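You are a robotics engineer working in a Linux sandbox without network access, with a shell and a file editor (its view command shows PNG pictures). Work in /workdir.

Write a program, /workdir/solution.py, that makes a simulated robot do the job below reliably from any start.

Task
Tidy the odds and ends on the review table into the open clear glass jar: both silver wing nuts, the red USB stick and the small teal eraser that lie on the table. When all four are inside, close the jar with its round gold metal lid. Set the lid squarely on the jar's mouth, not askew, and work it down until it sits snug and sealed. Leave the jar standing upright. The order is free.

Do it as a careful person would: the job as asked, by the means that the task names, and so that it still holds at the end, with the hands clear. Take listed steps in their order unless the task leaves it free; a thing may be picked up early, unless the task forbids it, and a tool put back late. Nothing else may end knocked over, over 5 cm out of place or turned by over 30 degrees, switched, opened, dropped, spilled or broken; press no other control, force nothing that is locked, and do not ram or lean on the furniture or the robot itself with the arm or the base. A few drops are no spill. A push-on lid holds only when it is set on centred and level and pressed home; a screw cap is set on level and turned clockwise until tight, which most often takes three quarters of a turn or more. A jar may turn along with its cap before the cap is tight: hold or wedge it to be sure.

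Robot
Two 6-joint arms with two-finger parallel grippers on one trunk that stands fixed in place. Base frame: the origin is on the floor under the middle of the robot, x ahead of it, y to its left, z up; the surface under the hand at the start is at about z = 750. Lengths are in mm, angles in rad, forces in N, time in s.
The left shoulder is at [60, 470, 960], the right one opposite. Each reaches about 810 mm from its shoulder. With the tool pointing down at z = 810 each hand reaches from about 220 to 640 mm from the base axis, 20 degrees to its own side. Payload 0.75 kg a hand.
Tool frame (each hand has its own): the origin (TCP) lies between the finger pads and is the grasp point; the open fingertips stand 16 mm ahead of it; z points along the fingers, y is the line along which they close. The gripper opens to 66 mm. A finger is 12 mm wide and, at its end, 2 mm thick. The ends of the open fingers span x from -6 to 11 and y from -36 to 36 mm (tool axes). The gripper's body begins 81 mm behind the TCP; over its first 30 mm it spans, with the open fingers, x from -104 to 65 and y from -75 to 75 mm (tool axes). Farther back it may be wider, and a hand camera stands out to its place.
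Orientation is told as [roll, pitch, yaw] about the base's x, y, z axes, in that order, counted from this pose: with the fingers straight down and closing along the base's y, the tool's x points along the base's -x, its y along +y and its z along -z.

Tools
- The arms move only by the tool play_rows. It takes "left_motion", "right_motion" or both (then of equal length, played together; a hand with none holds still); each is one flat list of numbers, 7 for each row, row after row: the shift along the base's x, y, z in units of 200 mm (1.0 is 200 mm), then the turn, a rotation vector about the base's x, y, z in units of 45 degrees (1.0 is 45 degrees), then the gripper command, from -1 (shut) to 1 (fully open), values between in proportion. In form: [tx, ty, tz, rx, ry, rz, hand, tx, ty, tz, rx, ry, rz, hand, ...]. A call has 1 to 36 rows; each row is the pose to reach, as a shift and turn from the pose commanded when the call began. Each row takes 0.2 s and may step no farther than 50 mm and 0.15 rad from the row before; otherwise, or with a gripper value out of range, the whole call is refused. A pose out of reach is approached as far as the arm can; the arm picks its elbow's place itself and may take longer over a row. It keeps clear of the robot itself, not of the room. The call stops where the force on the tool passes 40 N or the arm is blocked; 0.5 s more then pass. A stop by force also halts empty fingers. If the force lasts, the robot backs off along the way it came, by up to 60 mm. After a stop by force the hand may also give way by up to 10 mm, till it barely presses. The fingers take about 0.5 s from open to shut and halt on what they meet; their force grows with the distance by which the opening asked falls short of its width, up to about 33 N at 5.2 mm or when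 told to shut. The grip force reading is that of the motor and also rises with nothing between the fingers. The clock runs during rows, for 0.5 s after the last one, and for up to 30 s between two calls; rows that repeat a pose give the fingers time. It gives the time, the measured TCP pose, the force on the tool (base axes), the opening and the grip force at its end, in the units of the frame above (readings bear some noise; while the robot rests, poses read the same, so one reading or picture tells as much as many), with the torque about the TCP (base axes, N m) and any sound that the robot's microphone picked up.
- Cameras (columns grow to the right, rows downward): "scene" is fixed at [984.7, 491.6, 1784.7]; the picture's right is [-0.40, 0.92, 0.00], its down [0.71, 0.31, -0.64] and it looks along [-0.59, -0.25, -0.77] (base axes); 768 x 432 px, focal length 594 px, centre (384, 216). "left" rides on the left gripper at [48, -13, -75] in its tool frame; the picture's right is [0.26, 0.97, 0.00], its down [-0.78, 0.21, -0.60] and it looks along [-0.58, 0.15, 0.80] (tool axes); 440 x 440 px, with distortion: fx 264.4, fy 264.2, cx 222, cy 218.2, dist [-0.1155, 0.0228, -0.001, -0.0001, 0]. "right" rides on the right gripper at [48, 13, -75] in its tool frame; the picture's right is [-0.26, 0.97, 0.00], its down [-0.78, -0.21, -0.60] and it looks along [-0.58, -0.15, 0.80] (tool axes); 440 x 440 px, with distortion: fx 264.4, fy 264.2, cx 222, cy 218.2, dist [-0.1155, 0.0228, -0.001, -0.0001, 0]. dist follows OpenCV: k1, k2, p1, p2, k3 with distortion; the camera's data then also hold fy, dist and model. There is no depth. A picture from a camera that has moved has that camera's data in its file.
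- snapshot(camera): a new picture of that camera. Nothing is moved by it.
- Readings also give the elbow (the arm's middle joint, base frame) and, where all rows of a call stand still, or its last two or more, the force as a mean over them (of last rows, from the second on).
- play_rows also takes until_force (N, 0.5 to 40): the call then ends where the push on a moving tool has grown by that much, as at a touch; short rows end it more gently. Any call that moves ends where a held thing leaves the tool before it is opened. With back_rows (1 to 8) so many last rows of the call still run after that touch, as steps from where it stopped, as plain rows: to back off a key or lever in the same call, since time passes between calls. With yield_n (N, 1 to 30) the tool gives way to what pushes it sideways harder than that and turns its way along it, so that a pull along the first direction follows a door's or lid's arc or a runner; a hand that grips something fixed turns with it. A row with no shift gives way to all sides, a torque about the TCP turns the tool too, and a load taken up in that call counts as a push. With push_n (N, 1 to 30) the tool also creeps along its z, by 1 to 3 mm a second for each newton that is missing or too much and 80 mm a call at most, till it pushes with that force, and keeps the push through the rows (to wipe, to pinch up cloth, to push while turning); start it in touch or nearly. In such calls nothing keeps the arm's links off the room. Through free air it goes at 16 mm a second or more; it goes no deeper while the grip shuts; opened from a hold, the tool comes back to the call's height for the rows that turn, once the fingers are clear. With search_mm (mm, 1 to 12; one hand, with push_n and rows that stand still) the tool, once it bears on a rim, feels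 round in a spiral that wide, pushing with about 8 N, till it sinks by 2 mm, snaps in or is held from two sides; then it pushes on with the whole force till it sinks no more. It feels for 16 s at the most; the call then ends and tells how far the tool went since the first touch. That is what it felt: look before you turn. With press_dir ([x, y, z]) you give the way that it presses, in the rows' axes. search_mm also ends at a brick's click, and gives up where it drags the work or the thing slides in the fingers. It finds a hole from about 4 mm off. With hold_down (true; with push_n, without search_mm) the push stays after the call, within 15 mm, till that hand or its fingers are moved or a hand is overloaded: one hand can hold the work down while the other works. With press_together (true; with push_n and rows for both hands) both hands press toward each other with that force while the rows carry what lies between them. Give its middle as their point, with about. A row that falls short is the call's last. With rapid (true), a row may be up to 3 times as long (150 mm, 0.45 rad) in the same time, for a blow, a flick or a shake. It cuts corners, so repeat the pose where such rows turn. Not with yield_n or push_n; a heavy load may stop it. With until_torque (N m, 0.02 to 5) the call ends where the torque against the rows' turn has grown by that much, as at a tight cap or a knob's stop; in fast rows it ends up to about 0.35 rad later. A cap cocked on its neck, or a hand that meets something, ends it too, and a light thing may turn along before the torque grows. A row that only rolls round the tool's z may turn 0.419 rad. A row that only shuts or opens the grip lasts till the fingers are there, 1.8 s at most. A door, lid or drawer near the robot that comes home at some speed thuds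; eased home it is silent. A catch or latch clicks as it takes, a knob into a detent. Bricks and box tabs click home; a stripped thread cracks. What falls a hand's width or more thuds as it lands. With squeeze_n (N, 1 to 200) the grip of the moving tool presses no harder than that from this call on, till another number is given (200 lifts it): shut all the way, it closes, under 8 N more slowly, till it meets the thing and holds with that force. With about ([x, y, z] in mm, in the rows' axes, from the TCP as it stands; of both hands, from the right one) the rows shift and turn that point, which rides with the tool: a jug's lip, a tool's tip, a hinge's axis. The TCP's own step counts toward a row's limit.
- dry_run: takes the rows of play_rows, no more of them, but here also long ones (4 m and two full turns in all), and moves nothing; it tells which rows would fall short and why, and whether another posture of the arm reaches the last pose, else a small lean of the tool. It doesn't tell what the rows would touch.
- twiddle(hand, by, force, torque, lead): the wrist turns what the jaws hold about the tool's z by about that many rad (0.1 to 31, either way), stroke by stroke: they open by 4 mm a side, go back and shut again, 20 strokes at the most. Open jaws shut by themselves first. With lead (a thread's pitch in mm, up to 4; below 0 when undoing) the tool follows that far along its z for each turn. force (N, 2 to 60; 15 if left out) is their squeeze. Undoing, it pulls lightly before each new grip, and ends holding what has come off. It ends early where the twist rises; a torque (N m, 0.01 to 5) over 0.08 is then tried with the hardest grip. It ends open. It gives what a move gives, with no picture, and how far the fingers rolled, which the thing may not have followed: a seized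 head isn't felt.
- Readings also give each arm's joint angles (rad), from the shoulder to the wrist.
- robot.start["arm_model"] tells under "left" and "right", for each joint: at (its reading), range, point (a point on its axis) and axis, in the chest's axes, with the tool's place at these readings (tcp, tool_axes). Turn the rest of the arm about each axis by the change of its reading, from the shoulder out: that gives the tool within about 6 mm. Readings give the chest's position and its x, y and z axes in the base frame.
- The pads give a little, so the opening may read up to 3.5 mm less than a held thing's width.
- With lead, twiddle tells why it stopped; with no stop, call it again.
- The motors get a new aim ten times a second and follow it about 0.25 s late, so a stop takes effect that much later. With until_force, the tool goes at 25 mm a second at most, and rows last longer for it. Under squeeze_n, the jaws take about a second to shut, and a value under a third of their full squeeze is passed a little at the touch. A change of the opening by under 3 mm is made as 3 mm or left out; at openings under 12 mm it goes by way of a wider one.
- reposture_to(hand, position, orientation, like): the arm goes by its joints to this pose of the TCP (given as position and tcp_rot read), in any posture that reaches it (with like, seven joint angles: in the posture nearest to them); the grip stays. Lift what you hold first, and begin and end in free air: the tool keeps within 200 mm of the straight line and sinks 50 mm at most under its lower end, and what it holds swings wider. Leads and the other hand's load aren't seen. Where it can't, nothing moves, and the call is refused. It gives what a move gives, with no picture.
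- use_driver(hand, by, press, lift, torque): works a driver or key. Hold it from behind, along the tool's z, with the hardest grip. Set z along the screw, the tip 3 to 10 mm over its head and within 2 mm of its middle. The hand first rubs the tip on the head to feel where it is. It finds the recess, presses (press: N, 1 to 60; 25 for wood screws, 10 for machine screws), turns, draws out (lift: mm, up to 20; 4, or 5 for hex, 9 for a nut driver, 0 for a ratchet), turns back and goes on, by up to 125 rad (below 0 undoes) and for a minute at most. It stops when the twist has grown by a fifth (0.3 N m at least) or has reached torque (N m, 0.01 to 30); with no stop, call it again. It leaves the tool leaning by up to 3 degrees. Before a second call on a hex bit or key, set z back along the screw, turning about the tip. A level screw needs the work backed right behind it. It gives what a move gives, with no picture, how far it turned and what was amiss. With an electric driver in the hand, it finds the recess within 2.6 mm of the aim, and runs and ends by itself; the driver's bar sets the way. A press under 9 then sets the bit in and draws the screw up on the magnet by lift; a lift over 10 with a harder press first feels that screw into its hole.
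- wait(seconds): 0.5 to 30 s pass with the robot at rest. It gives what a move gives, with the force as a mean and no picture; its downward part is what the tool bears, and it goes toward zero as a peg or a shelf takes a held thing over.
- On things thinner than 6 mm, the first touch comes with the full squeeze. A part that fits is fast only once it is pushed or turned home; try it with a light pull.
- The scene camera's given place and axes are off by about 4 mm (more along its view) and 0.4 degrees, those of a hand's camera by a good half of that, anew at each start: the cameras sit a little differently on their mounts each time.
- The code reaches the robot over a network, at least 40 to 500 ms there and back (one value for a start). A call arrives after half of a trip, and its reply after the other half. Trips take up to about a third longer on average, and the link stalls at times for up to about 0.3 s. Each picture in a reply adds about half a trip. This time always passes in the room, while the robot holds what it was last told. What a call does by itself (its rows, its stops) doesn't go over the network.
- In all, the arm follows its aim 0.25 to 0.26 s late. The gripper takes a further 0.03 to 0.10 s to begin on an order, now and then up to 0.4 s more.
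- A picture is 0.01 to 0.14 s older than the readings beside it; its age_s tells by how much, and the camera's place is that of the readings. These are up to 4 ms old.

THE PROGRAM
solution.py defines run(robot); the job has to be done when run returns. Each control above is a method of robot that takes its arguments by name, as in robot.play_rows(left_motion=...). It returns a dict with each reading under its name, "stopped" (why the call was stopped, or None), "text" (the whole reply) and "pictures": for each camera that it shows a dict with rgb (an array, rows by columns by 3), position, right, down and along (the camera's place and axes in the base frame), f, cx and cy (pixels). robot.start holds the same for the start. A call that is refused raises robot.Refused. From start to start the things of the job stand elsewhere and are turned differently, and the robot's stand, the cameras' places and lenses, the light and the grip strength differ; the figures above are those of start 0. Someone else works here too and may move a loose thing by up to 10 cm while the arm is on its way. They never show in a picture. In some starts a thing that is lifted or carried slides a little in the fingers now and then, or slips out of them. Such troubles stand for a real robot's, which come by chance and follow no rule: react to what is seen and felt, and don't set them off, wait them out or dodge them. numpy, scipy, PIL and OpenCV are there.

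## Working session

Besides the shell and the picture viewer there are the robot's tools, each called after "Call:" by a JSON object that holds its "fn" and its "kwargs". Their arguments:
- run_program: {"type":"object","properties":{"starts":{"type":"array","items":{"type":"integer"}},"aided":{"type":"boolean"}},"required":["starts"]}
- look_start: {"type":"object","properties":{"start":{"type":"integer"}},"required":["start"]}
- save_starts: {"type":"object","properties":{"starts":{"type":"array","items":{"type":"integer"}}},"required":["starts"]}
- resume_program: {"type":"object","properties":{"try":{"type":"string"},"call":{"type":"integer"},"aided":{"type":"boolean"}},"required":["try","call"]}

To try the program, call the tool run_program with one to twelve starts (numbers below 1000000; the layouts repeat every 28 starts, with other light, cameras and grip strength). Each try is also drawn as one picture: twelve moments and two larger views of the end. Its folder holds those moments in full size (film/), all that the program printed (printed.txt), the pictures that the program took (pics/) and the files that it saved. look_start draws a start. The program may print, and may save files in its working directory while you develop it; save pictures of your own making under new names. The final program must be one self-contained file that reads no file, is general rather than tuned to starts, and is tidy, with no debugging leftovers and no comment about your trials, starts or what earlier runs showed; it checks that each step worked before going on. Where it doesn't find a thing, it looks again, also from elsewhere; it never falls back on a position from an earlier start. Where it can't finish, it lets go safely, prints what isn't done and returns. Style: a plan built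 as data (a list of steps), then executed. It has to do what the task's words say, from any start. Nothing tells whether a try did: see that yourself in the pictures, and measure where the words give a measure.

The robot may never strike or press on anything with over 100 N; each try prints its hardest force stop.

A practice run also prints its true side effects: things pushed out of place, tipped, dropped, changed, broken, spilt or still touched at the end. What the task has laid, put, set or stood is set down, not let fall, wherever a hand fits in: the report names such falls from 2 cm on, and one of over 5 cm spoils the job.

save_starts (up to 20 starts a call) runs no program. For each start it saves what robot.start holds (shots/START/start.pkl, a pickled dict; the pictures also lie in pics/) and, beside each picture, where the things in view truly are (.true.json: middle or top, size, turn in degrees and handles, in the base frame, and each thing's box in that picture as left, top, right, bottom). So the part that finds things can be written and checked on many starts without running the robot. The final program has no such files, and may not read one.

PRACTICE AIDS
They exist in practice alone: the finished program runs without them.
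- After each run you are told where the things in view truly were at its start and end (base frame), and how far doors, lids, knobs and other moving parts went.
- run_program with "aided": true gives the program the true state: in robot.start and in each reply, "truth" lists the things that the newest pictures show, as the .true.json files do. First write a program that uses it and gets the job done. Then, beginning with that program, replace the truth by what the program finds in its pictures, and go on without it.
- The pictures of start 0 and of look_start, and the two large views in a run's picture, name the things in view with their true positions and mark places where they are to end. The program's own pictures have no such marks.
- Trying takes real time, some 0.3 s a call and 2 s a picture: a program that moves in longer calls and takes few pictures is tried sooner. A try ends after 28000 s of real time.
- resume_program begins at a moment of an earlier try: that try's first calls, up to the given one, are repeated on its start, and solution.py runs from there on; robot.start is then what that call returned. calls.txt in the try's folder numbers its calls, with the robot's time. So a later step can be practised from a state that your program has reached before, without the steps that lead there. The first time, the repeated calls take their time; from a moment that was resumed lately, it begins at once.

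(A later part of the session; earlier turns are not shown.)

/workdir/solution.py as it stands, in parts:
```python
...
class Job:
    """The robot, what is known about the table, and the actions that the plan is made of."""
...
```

View /tmp/mont42_hand.png

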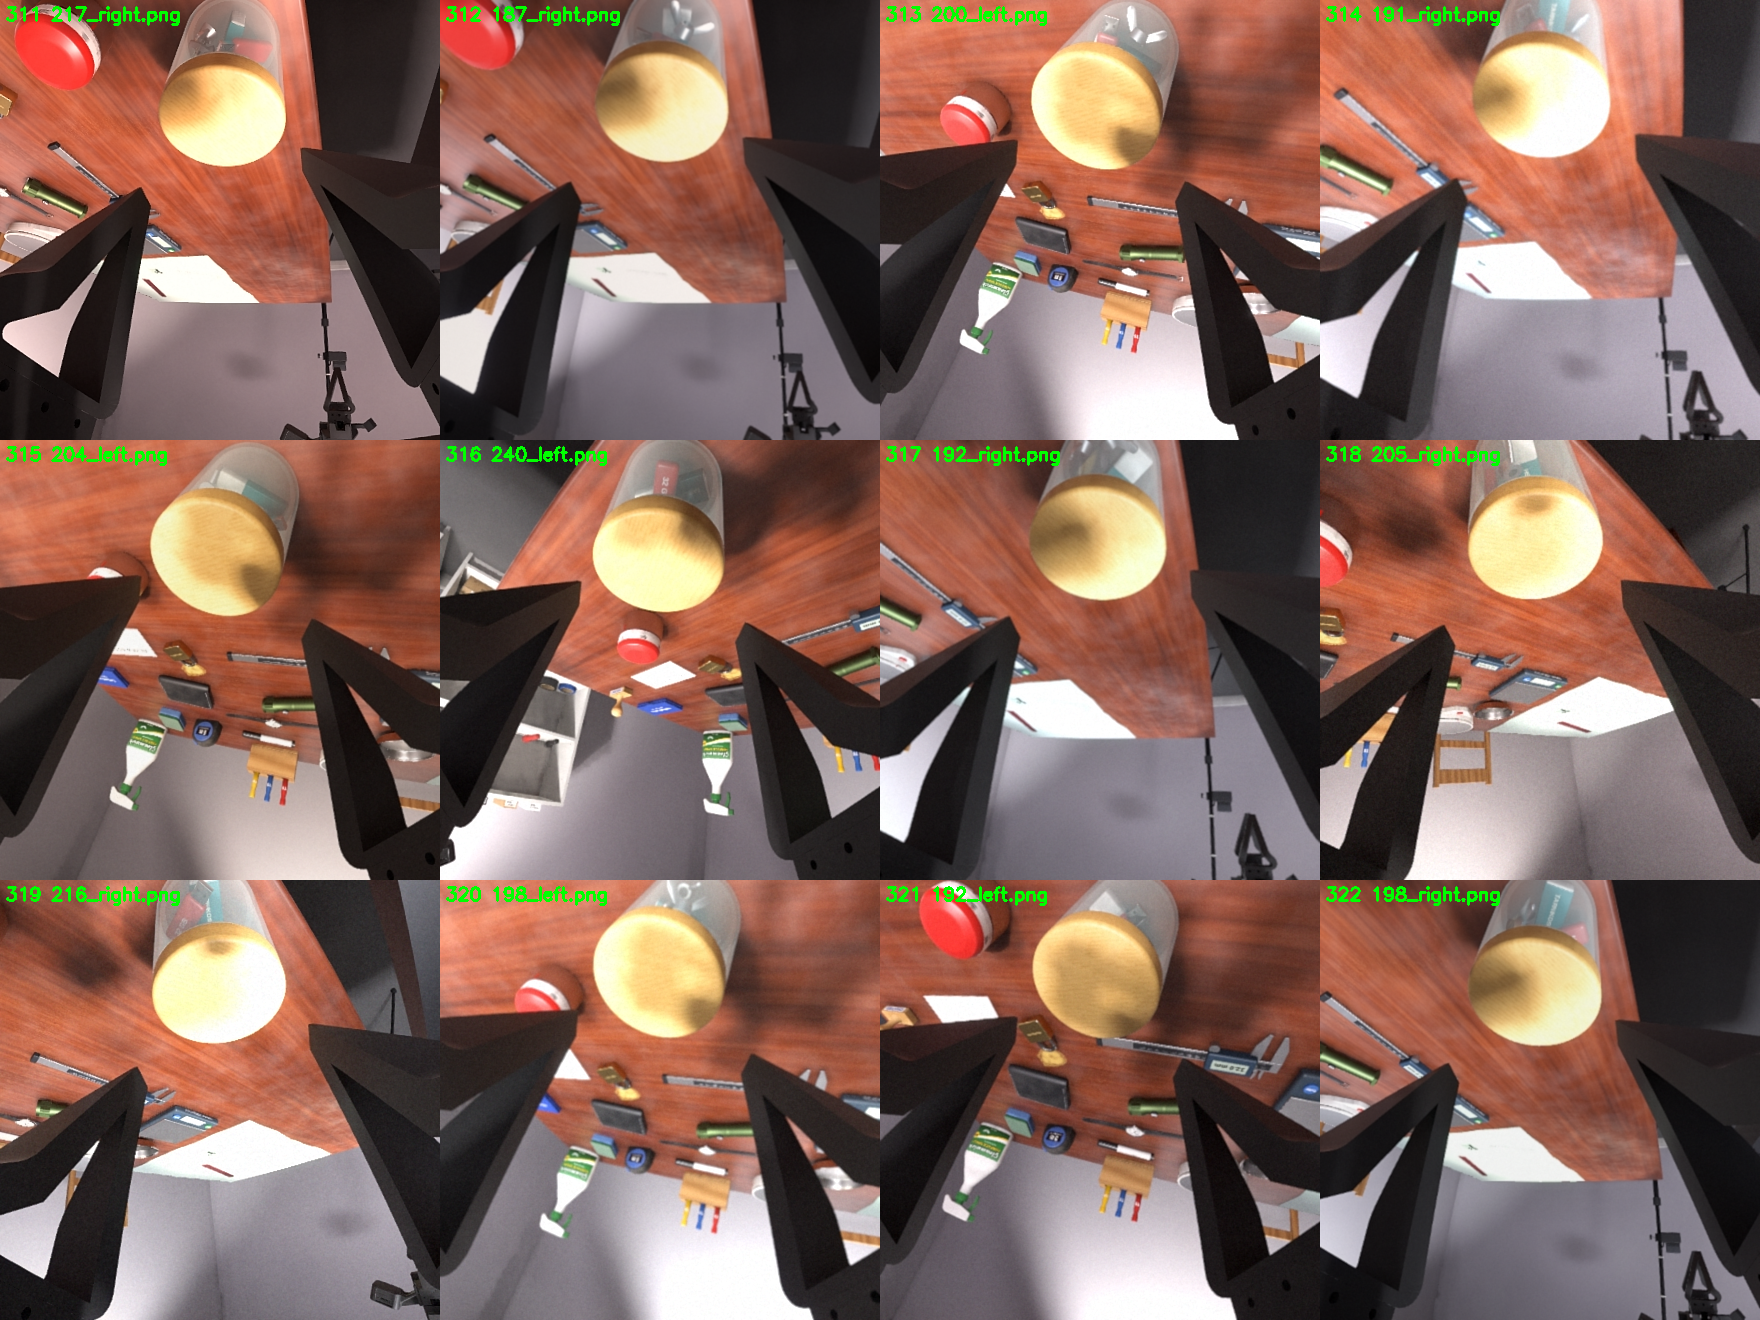

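View /tmp/mont42_scene.png

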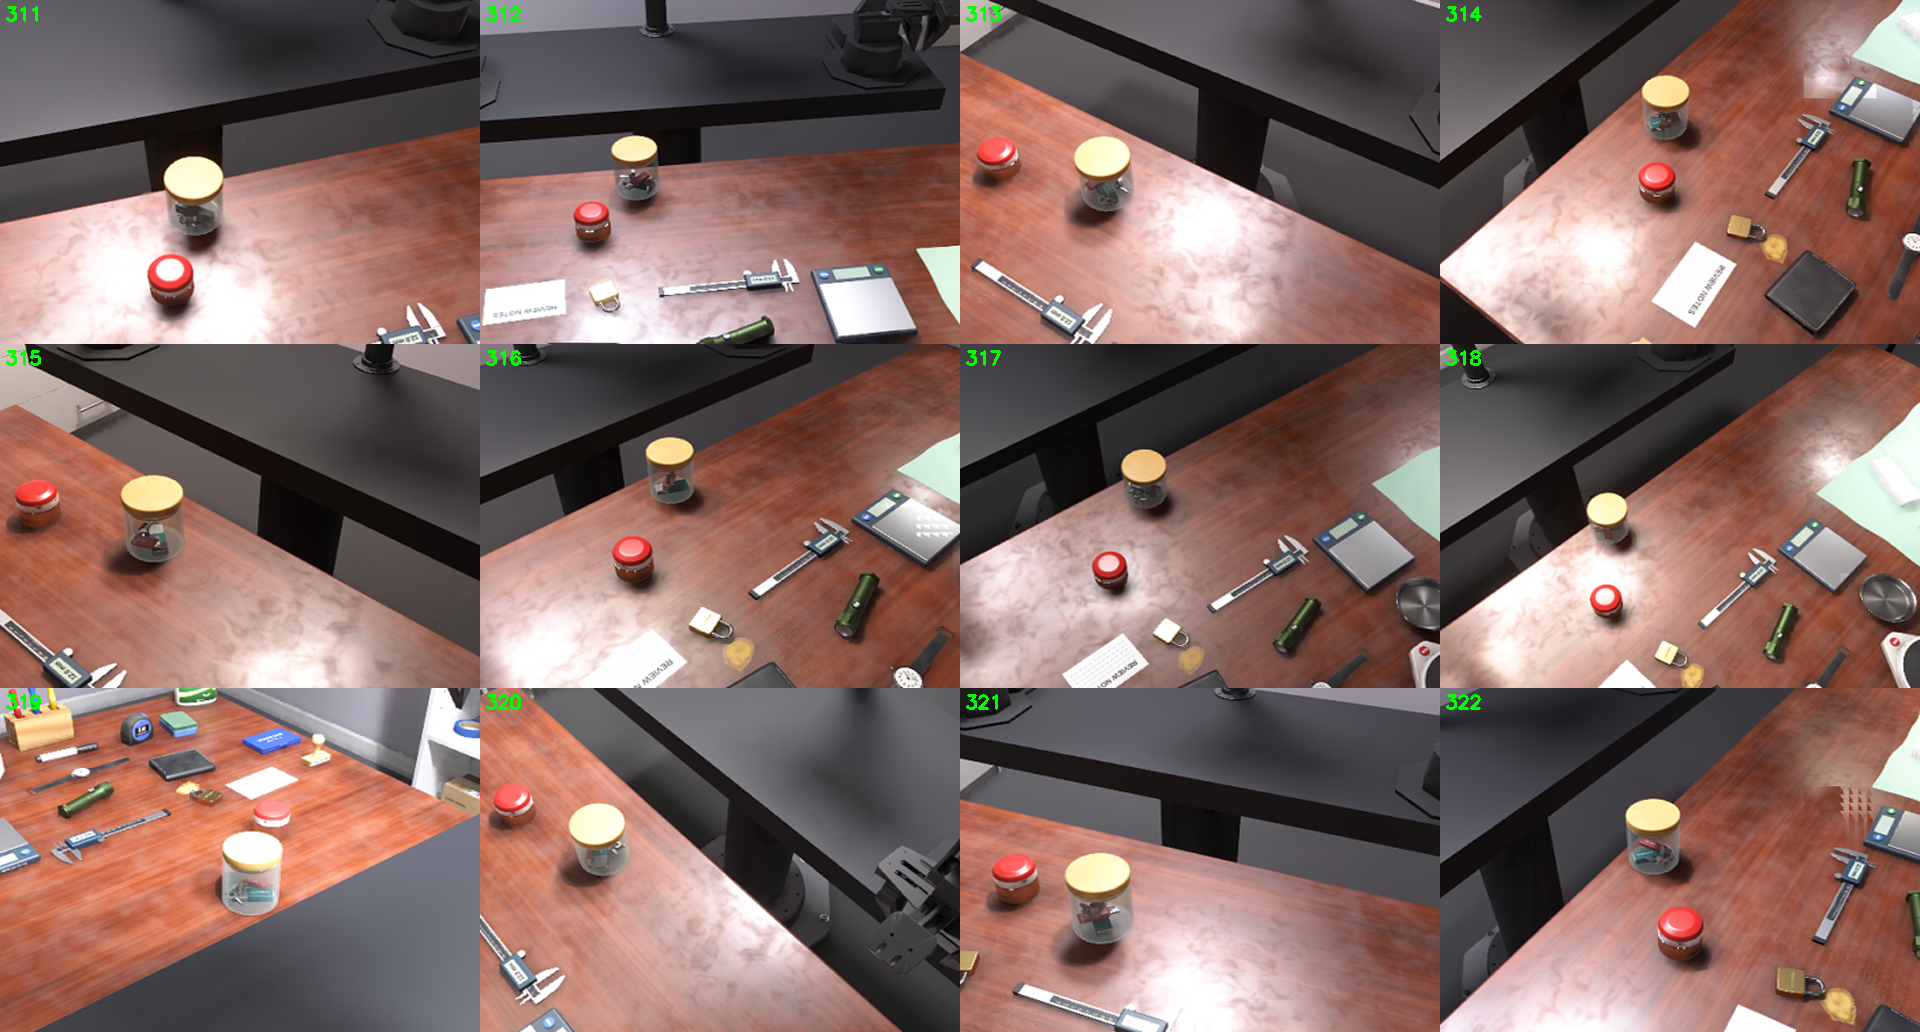

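```bash
cd /workdir; cp solution.py dev/final_042.py; grep -n "^def run" -A45 solution.py; grep -n "play_rows" solution.py; grep -nE "open\(|imread|imwrite|pickle|np\.load|truth" solution.py
```

```text
1661:def run(robot):
1662-    job, undone = Job(robot), []
1663-    for step in PLAN:
1664-        if any(other.stage < step.stage for other in undone) or not attempt(job, step):
1665-            undone.append(step)
1666-            attempt(job, LET_GO)
1667-    if not attempt(job, RETREAT):
1668-        undone.append(RETREAT)
1669-    if undone:
1670-        print("Not done: " + "; ".join(step.words for step in undone) + ".")
1671-    else:
1672-        print("The jar is filled and sealed.")
833:        reply = self.job.call("play_rows", **{self.side + "_motion": np.ravel(rows).tolist()}, **options)
```

```bash
cd /workdir; grep -n "def call" -A22 solution.py; cat >> solution.py <<'E'


_plain_call = Job.call


def _logged_call(self, name, **options):
    import traceback
    reply = _plain_call(self, name, **options)
    if name in ("play_rows", "reposture_to") and (reply.get("stopped") or "snap" in reply["text"].lower()):
        where = ">".join(f.name for f in traceback.extract_stack()[-6:-1])
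        extra = {k: v for k, v in options.items() if not k.endswith("_motion")}
        print(reply.get("time"), where, extra, "|", reply.get("stopped"), "|",
              [(s, reply[s + "_position"], reply[s + "_force"]) for s in ("left", "right")])
    return reply


Job.call = _logged_call
E
python3 -c "import ast;ast.parse(open('solution.py').read())"
```

```text
1103:    def call(self, control, **arguments):
1104-        try:
1105-            reply = getattr(self.robot, control)(**arguments)
1106-        except self.robot.Refused as refusal:
1107-            raise Failure(f"{control} is refused: {refusal}") from refusal
1108-        self.sounds += str(reply.get("heard") or "")
1109-        if "time" in reply:
1110-            self.reading = reply
1111-        return reply
1112-
1113-    # Getting about
1114-
1115-    @property
1116-    def posts(self):
1117-        return [post for post in (self.jar, self.timer) if post]
1118-
1119-    @property
1120-    def mouth(self):
1121-        return at_height(self.jar.place, RIM)
1122-
1123-    @property
1124-    def holder(self):
1125-        return next((arm for arm in self.arms.values() if arm.held), None)
```

Call:
{"fn": "run_program", "kwargs": {"starts": [318]}}

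```text
start 318: the program ran to its end; ended at 335 s after 159 calls; force stops 0; side effects: none; picture: runs/043_start318/film.png
truly, at the start (base frame, mm): wing nut middle [505.0, 121.0, 760.0], turned -176.0 degrees; glass storage jar middle [376.0, -42.0, 797.0], turned 86.0 degrees; wing nut middle [377.0, 203.0, 760.0], turned -145.0 degrees; usb stick middle [510.0, 341.0, 754.0], turned 86.0 degrees; eraser middle [471.0, -299.0, 756.0], turned -84.0 degrees; lid middle [520.0, -170.0, 825.0], turned -90.0 degrees; dial middle [520.0, -170.0, 798.0], turned to 0.0 degrees (shut 0.0, open 355.0); kitchen timer middle [520.0, -170.0, 767.0], turned -90.0 degrees; padlock middle [690.0, -150.0, 757.0], turned -70.0 degrees
truly, at the end (base frame, mm): wing nut middle [377.0, -13.0, 769.0], turned 174.0 degrees; glass storage jar middle [376.0, -42.0, 797.0], turned 86.0 degrees; wing nut middle [355.0, -28.0, 760.0], turned 81.0 degrees; usb stick middle [376.0, -49.0, 771.0], turned 116.0 degrees; eraser middle [378.0, -40.0, 761.0], turned -121.0 degrees; dial middle [520.0, -170.0, 798.0], turned to 0.0 degrees (shut 0.0, open 355.0)
truly, parts that move: dial turns from 0 (shut) to 355 (open) degrees: 0 at the start, 0 to 0 on the way, 0 at the end; torch button slides from 0 (shut) to 2 (open) mm: -0 at the start, -0 to -0 on the way, -0 at the end; calliper slider slides from 0 (shut) to 145 (open) mm: 12 at the start, 12 to 12 on the way, 12 at the end; tare button slides from 0 (shut) to 2 (open) mm: -0 at the start, -0 to -0 on the way, -0 at the end; scale power button slides from 0 (shut) to 2 (open) mm: -0 at the start, -0 to -0 on the way, -0 at the end; ink pad lid turns from 0 (shut) to 150 (open) degrees: -0 at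 the start, -0 to -0 on the way, -0 at the end; small carton lid turns from 0 (shut) to 150 (open) degrees: -0 at the start, -0 to -0 on the way, -0 at the end
325.9 run>attempt>press_lid>push>send {} | None | [('left', [284.6, 467.9, 1019.7], [2.6, 0.5, 0.8]), ('right', [377.9, -40.7, 876.2], [8.0, 8.3, 16.0])]
The jar is filled and sealed.
```

```bash
cd /workdir; cp dev/final_042.py solution.py; paste <(cat runs/042_start318/calls.txt) <(cat runs/043_start318/calls.txt) | sed -n 55,180p | column -t -s$'\t'; ls runs/042_start318/pics/*.png | xargs -n1 basename | tr '\n' ' '; echo; ls runs/043_start318/pics/*.png | xargs -n1 basename | tr '\n' ' '; grep -n "def press_lid" -A60 solution.py; grep -n "def push" -A40 solution.py
```

```text
000_left.png 000_right.png 000_scene.png 004_scene.png 005_scene.png 009_right.png 012_right.png 014_right.png 017_right.png 019_right.png 022_right.png 026_left.png 029_left.png 032_left.png 034_left.png 037_left.png 040_left.png 043_scene.png 044_scene.png 046_right.png 049_scene.png 050_right.png 058_right.png 067_scene.png 069_left.png 072_scene.png 073_left.png 082_left.png 093_scene.png 095_left.png 097_scene.png 098_left.png 100_left.png 102_scene.png 103_left.png 114_left.png 124_scene.png 126_left.png 128_scene.png 129_left.png 139_left.png 151_right.png 153_right.png 157_left.png 160_right.png 165_right.png 173_right.png 178_right.png 189_right.png 205_right.png 
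000_left.png 000_right.png 000_scene.png 004_scene.png 005_scene.png 009_right.png 012_right.png 014_right.png 017_right.png 019_right.png 022_right.png 026_left.png 029_left.png 032_left.png 034_left.png 037_left.png 040_left.png 043_scene.png 044_scene.png 046_right.png 049_scene.png 050_right.png 060_right.png 071_scene.png 073_left.png 076_scene.png 077_left.png 085_left.png 094_scene.png 096_left.png 098_scene.png 099_left.png 108_left.png 116_scene.png 118_left.png 120_scene.png 121_left.png 129_left.png 141_right.png 144_right.png 147_left.png 151_right.png 155_right.png 164_right.png 168_right.png 178_right.png 187_right.png 1593:    def press_lid(self):
1594-        """Press straight down on the lid's middle with the shut fingers, harder and harder until it snaps."""
1595-        arm = self.arms_for(self.mouth)[0]
1596-        p, axes = self.point_at(arm, self.mouth + (LID_HEIGHT - PLUG_HEIGHT) * UP)
1597-        arm.reach(p + 14 * UP, axes)
1598-        arm.line(p + 3 * UP, axes, step=3)
1599-        for force in (3, 3, 3, 3, 15):
1600-            if "snap" in self.sounds or apart(arm.pose()[0], p) > 7 or arm.push(-force * UP):
1601-                break
1602-        arm.lead = np.zeros(6)
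1603-        arm.line(p + 40 * UP, axes)
1604-        if not self.lid_on_jar(arm)[1]:
1605-            self.square_lid()
1606-            raise Failure("the lid has gone askew")
1607-        if "snap" not in self.sounds:
1608-            raise Failure("the lid doesn't snap in")
1609-
1610-    def put_back(self):
1611-        """Set what a hand still holds down where it was taken."""
1612-        arm = self.holder
1613-        if arm:
1614-            p, axes = arm.held.taken_at
1615-            self.bring(arm, arm.solve(p + 40 * UP, axes))
1616-            arm.reach(p + 15 * UP, axes)
1617-            arm.sink(p, axes)
1618-            arm.held = None
1619-            arm.grip(arm.width + 12)
1620-            arm.line(p - LID_STANDOFF * axes[:, 2], axes, step=5)
1621-
1622-
1623-# ---------------------------------------------------------------- the plan
1624-
1625-@dataclass
1626-class Step:
1627-    """An action of the job, tried up to `tries` times. It needs all steps of earlier stages done."""
1628-    stage: int
1629-    words: str
1630-    action: Callable
1631-    arguments: tuple = ()
1632-    tries: int = 3
1633-
1634-
1635-PLAN = [
1636-    Step(1, "find the jar and the lid, and calibrate on them", Job.calibrate, tries=4),
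1637-    Step(2, "put the eraser into the jar", Job.stow, (ERASER,), tries=7),
1638-    Step(2, "put the USB stick into the jar", Job.stow, (USB_STICK,), tries=7),
1639-    Step(2, "put one wing nut into the jar", Job.stow, (WING_NUT,), tries=7),
1640-    Step(2, "put the other wing nut into the jar", Job.stow, (WING_NUT,), tries=7),
1641-    Step(3, "make sure that nothing has missed the jar", Job.stow_strays, tries=6),
1642-    Step(4, "set the lid on the jar", Job.set_lid, tries=5),
1643-    Step(5, "square the lid in the jar's mouth", Job.square_lid, tries=5),
1644-    Step(6, "press the lid home", Job.press_lid, tries=4),
1645-]
1646-LET_GO = Step(0, "set down what is held", Job.put_back)
1647-RETREAT = Step(0, "take the hands clear", Job.clear_hands)
1648-
1649-
1650-def attempt(job, step):
1651-    """Try a step until it works. A fit that breaks down on a bad picture counts as a failed try."""
1652-    for _ in range(step.tries):
1653-        try:
951:    def push(self, change):
952-        """Change the force with which the hand bears on something, through the joints' softness."""
953-        q = self.joints
954-        torques = np.array([(self.pose(q + 1e-4 * e)[0] - self.pose(q)[0]) @ change for e in np.eye(6)]) / 1e-4
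955-        commands = q + self.lead + np.outer([0.34, 0.67, 1, 1], self.COMPLIANCE * torques)
956-        return self.send(commands, [self.opening] * 4)[1]
957-
958-
959-# ---------------------------------------------------------------- planning
960-
961-HOVER, JAR_REACH = 55.0, 730.0
962-LID_LEAN, LID_TILT = np.radians(82), np.radians(13)
963-LID_BITE, LID_STANDOFF, LID_LIFT = 27.0, 43.0, 60.0
964-
965-
966-def tip_down(spot, axes, opening):
967-    """The TCP's place with the fingers around a spot and their lowest point just over the table."""
968-    p = spot - axes @ (TIP - [0, 0, 3])
969-    lowest = (p + hand_points(opening) @ axes.T)[:, 2].min()
970-    return p + axes[:, 2] * (lowest - TABLE - 0.5) / -axes[2, 2]
971-
972-
973-def plan_grasp(arm, thing, posts):
974-    """The easiest grasp across a thing that keeps clear of the posts: (cost, spot, axes), or None."""
975-    kind, options = thing.kind, []
976-    for flip, twist, pitch, bank, shift in itertools.product(
977-            (0, np.pi), kind.twists, np.radians([-15, 0, 10, 20, 30, 38]),
978-            np.radians([0, 7, -7, 14, -14, 21, -21, 28, -28]), kind.shifts):
979-        cost = 0.6 * abs(pitch) + 2 * abs(bank) + 6 * bank ** 2 + 1.2 * abs(twist) + 0.02 * abs(shift)
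980-        options.append((cost, flip + twist, pitch, bank, shift))
981-    hand, best = hand_points(kind.opening), None
982-    for cost, yaw, pitch, bank, shift in sorted(options):
983-        if best and cost >= best[0]:
984-            break
985-        axes = rot_z(thing.yaw + yaw) @ rot_x(bank) @ attitude(0, pitch)
986-        spot = thing.place + shift * heading(thing.yaw) + 0.4 * kind.size[2] * UP
987-        p = spot - axes @ TIP
988-        cost += max(arm.strain(arm.solve(p - d * axes[:, 2], axes)) for d in (0, HOVER))
989-        if cost < (best[0] if best else np.inf):
990-            points = tip_down(spot, axes, kind.opening) + hand @ axes.T
991-            gap = min(clearance(points - d * axes[:, 2], posts) for d in (0, HOVER / 2, HOVER))bash: column: command not found
```

```bash
cd /workdir; cat > solution.py <<'E'
def run(robot):
    s = robot.start
    print(s.get("time"), s.get("stopped"), s.get("heard"), s.get("right_position"), s.get("right_force"))
E
sed -n 160,178p runs/042_start318/calls.txt | tr '\n' ';'
```

```text
160 338.4 s reposture_to;161 339.6 s play_rows;162 339.8 s snapshot;163 342.6 s play_rows;164 343.9 s play_rows;165 345.0 s play_rows;166 346.1 s play_rows;167 347.2 s play_rows;168 348.2 s play_rows;169 350.0 s play_rows;170 351.5 s play_rows;171 352.9 s play_rows;172 354.4 s play_rows;173 355.9 s play_rows;174 357.3 s play_rows;175 358.8 s play_rows;176 360.7 s play_rows;177 360.9 s snapshot;178 365.3 s play_rows;
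```

Call:
{"fn": "resume_program", "kwargs": {"try": "042_start318", "call": 174}}

```text
start 318: the program ran to its end; ended at 357 s after 0 calls; force stops 1, the hardest at 43 N; side effects: none; picture: runs/044_start318/film.png
truly, at the start (base frame, mm): wing nut middle [505.0, 121.0, 760.0], turned -176.0 degrees; glass storage jar middle [376.0, -42.0, 797.0], turned 86.0 degrees; wing nut middle [377.0, 203.0, 760.0], turned -145.0 degrees; usb stick middle [510.0, 341.0, 754.0], turned 86.0 degrees; eraser middle [471.0, -299.0, 756.0], turned -84.0 degrees; lid middle [520.0, -170.0, 825.0], turned -90.0 degrees; dial middle [520.0, -170.0, 798.0], turned to 0.0 degrees (shut 0.0, open 355.0); kitchen timer middle [520.0, -170.0, 767.0], turned -90.0 degrees; padlock middle [690.0, -150.0, 757.0], turned -70.0 degrees
truly, at the end (base frame, mm): wing nut middle [373.0, -62.0, 770.0], turned 26.0 degrees; glass storage jar middle [376.0, -42.0, 797.0], turned 86.0 degrees; usb stick middle [396.0, -62.0, 784.0], turned 99.0 degrees; eraser middle [372.0, -44.0, 761.0], turned -126.0 degrees; lid middle [378.0, -41.0, 847.0], turned -69.0 degrees; dial middle [520.0, -170.0, 798.0], turned to 0.0 degrees (shut 0.0, open 355.0); kitchen timer middle [520.0, -170.0, 767.0], turned -90.0 degrees; digital calliper middle [674.0, 49.0, 754.0], turned -90.0 degrees; padlock middle [690.0, -150.0, 757.0], turned -70.0 degrees; calliper slider middle [683.0, 106.0, 757.0], slid to 12.0 (shut 0.0, open 145.0); index card middle [675.0, -280.0, 751.0], turned -87.0 degrees; tare button middle [694.0, 204.0, 768.0], slid to -0.0 (shut 0.0, open 2.0); pocket torch middle [800.0, 40.0, 765.0], turned -72.0 degrees
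truly, parts that move: dial turns from 0 (shut) to 355 (open) degrees: 0 at the start, 0 to 0 on the way, 0 at the end; ink pad lid turns from 0 (shut) to 150 (open) degrees: -0 at the start, -0 to -0 on the way, -0 at the end; torch button slides from 0 (shut) to 2 (open) mm: -0 at the start, -0 to -0 on the way, -0 at the end; calliper slider slides from 0 (shut) to 145 (open) mm: 12 at the start, 12 to 12 on the way, 12 at the end; tare button slides from 0 (shut) to 2 (open) mm: -0 at the start, -0 to -0 on the way, -0 at the end; scale power button slides from 0 (shut) to 2 (open) mm: -0 at the start, -0 to -0 on the way, -0 at the end; small carton lid turns from 0 (shut) to 150 (open) degrees: -0 at the start, -0 to -0 on the way, -0 at the end
357.3 stopped in row 4 (right hand): the force on the tool passed its limit at 43 N (the readings are from after the stop); the commanded pose is now the measured one snap [376.1, -40.8, 876.6] [-3.6, -5.5, -0.3]
```

```bash
cd /workdir; cp dev/final_042.py solution.py; cmp solution.py runs/042_start322/solution.py && echo "identical to run 042"; wc -l solution.py
```

```text
identical to run 042
1672 solution.py
```

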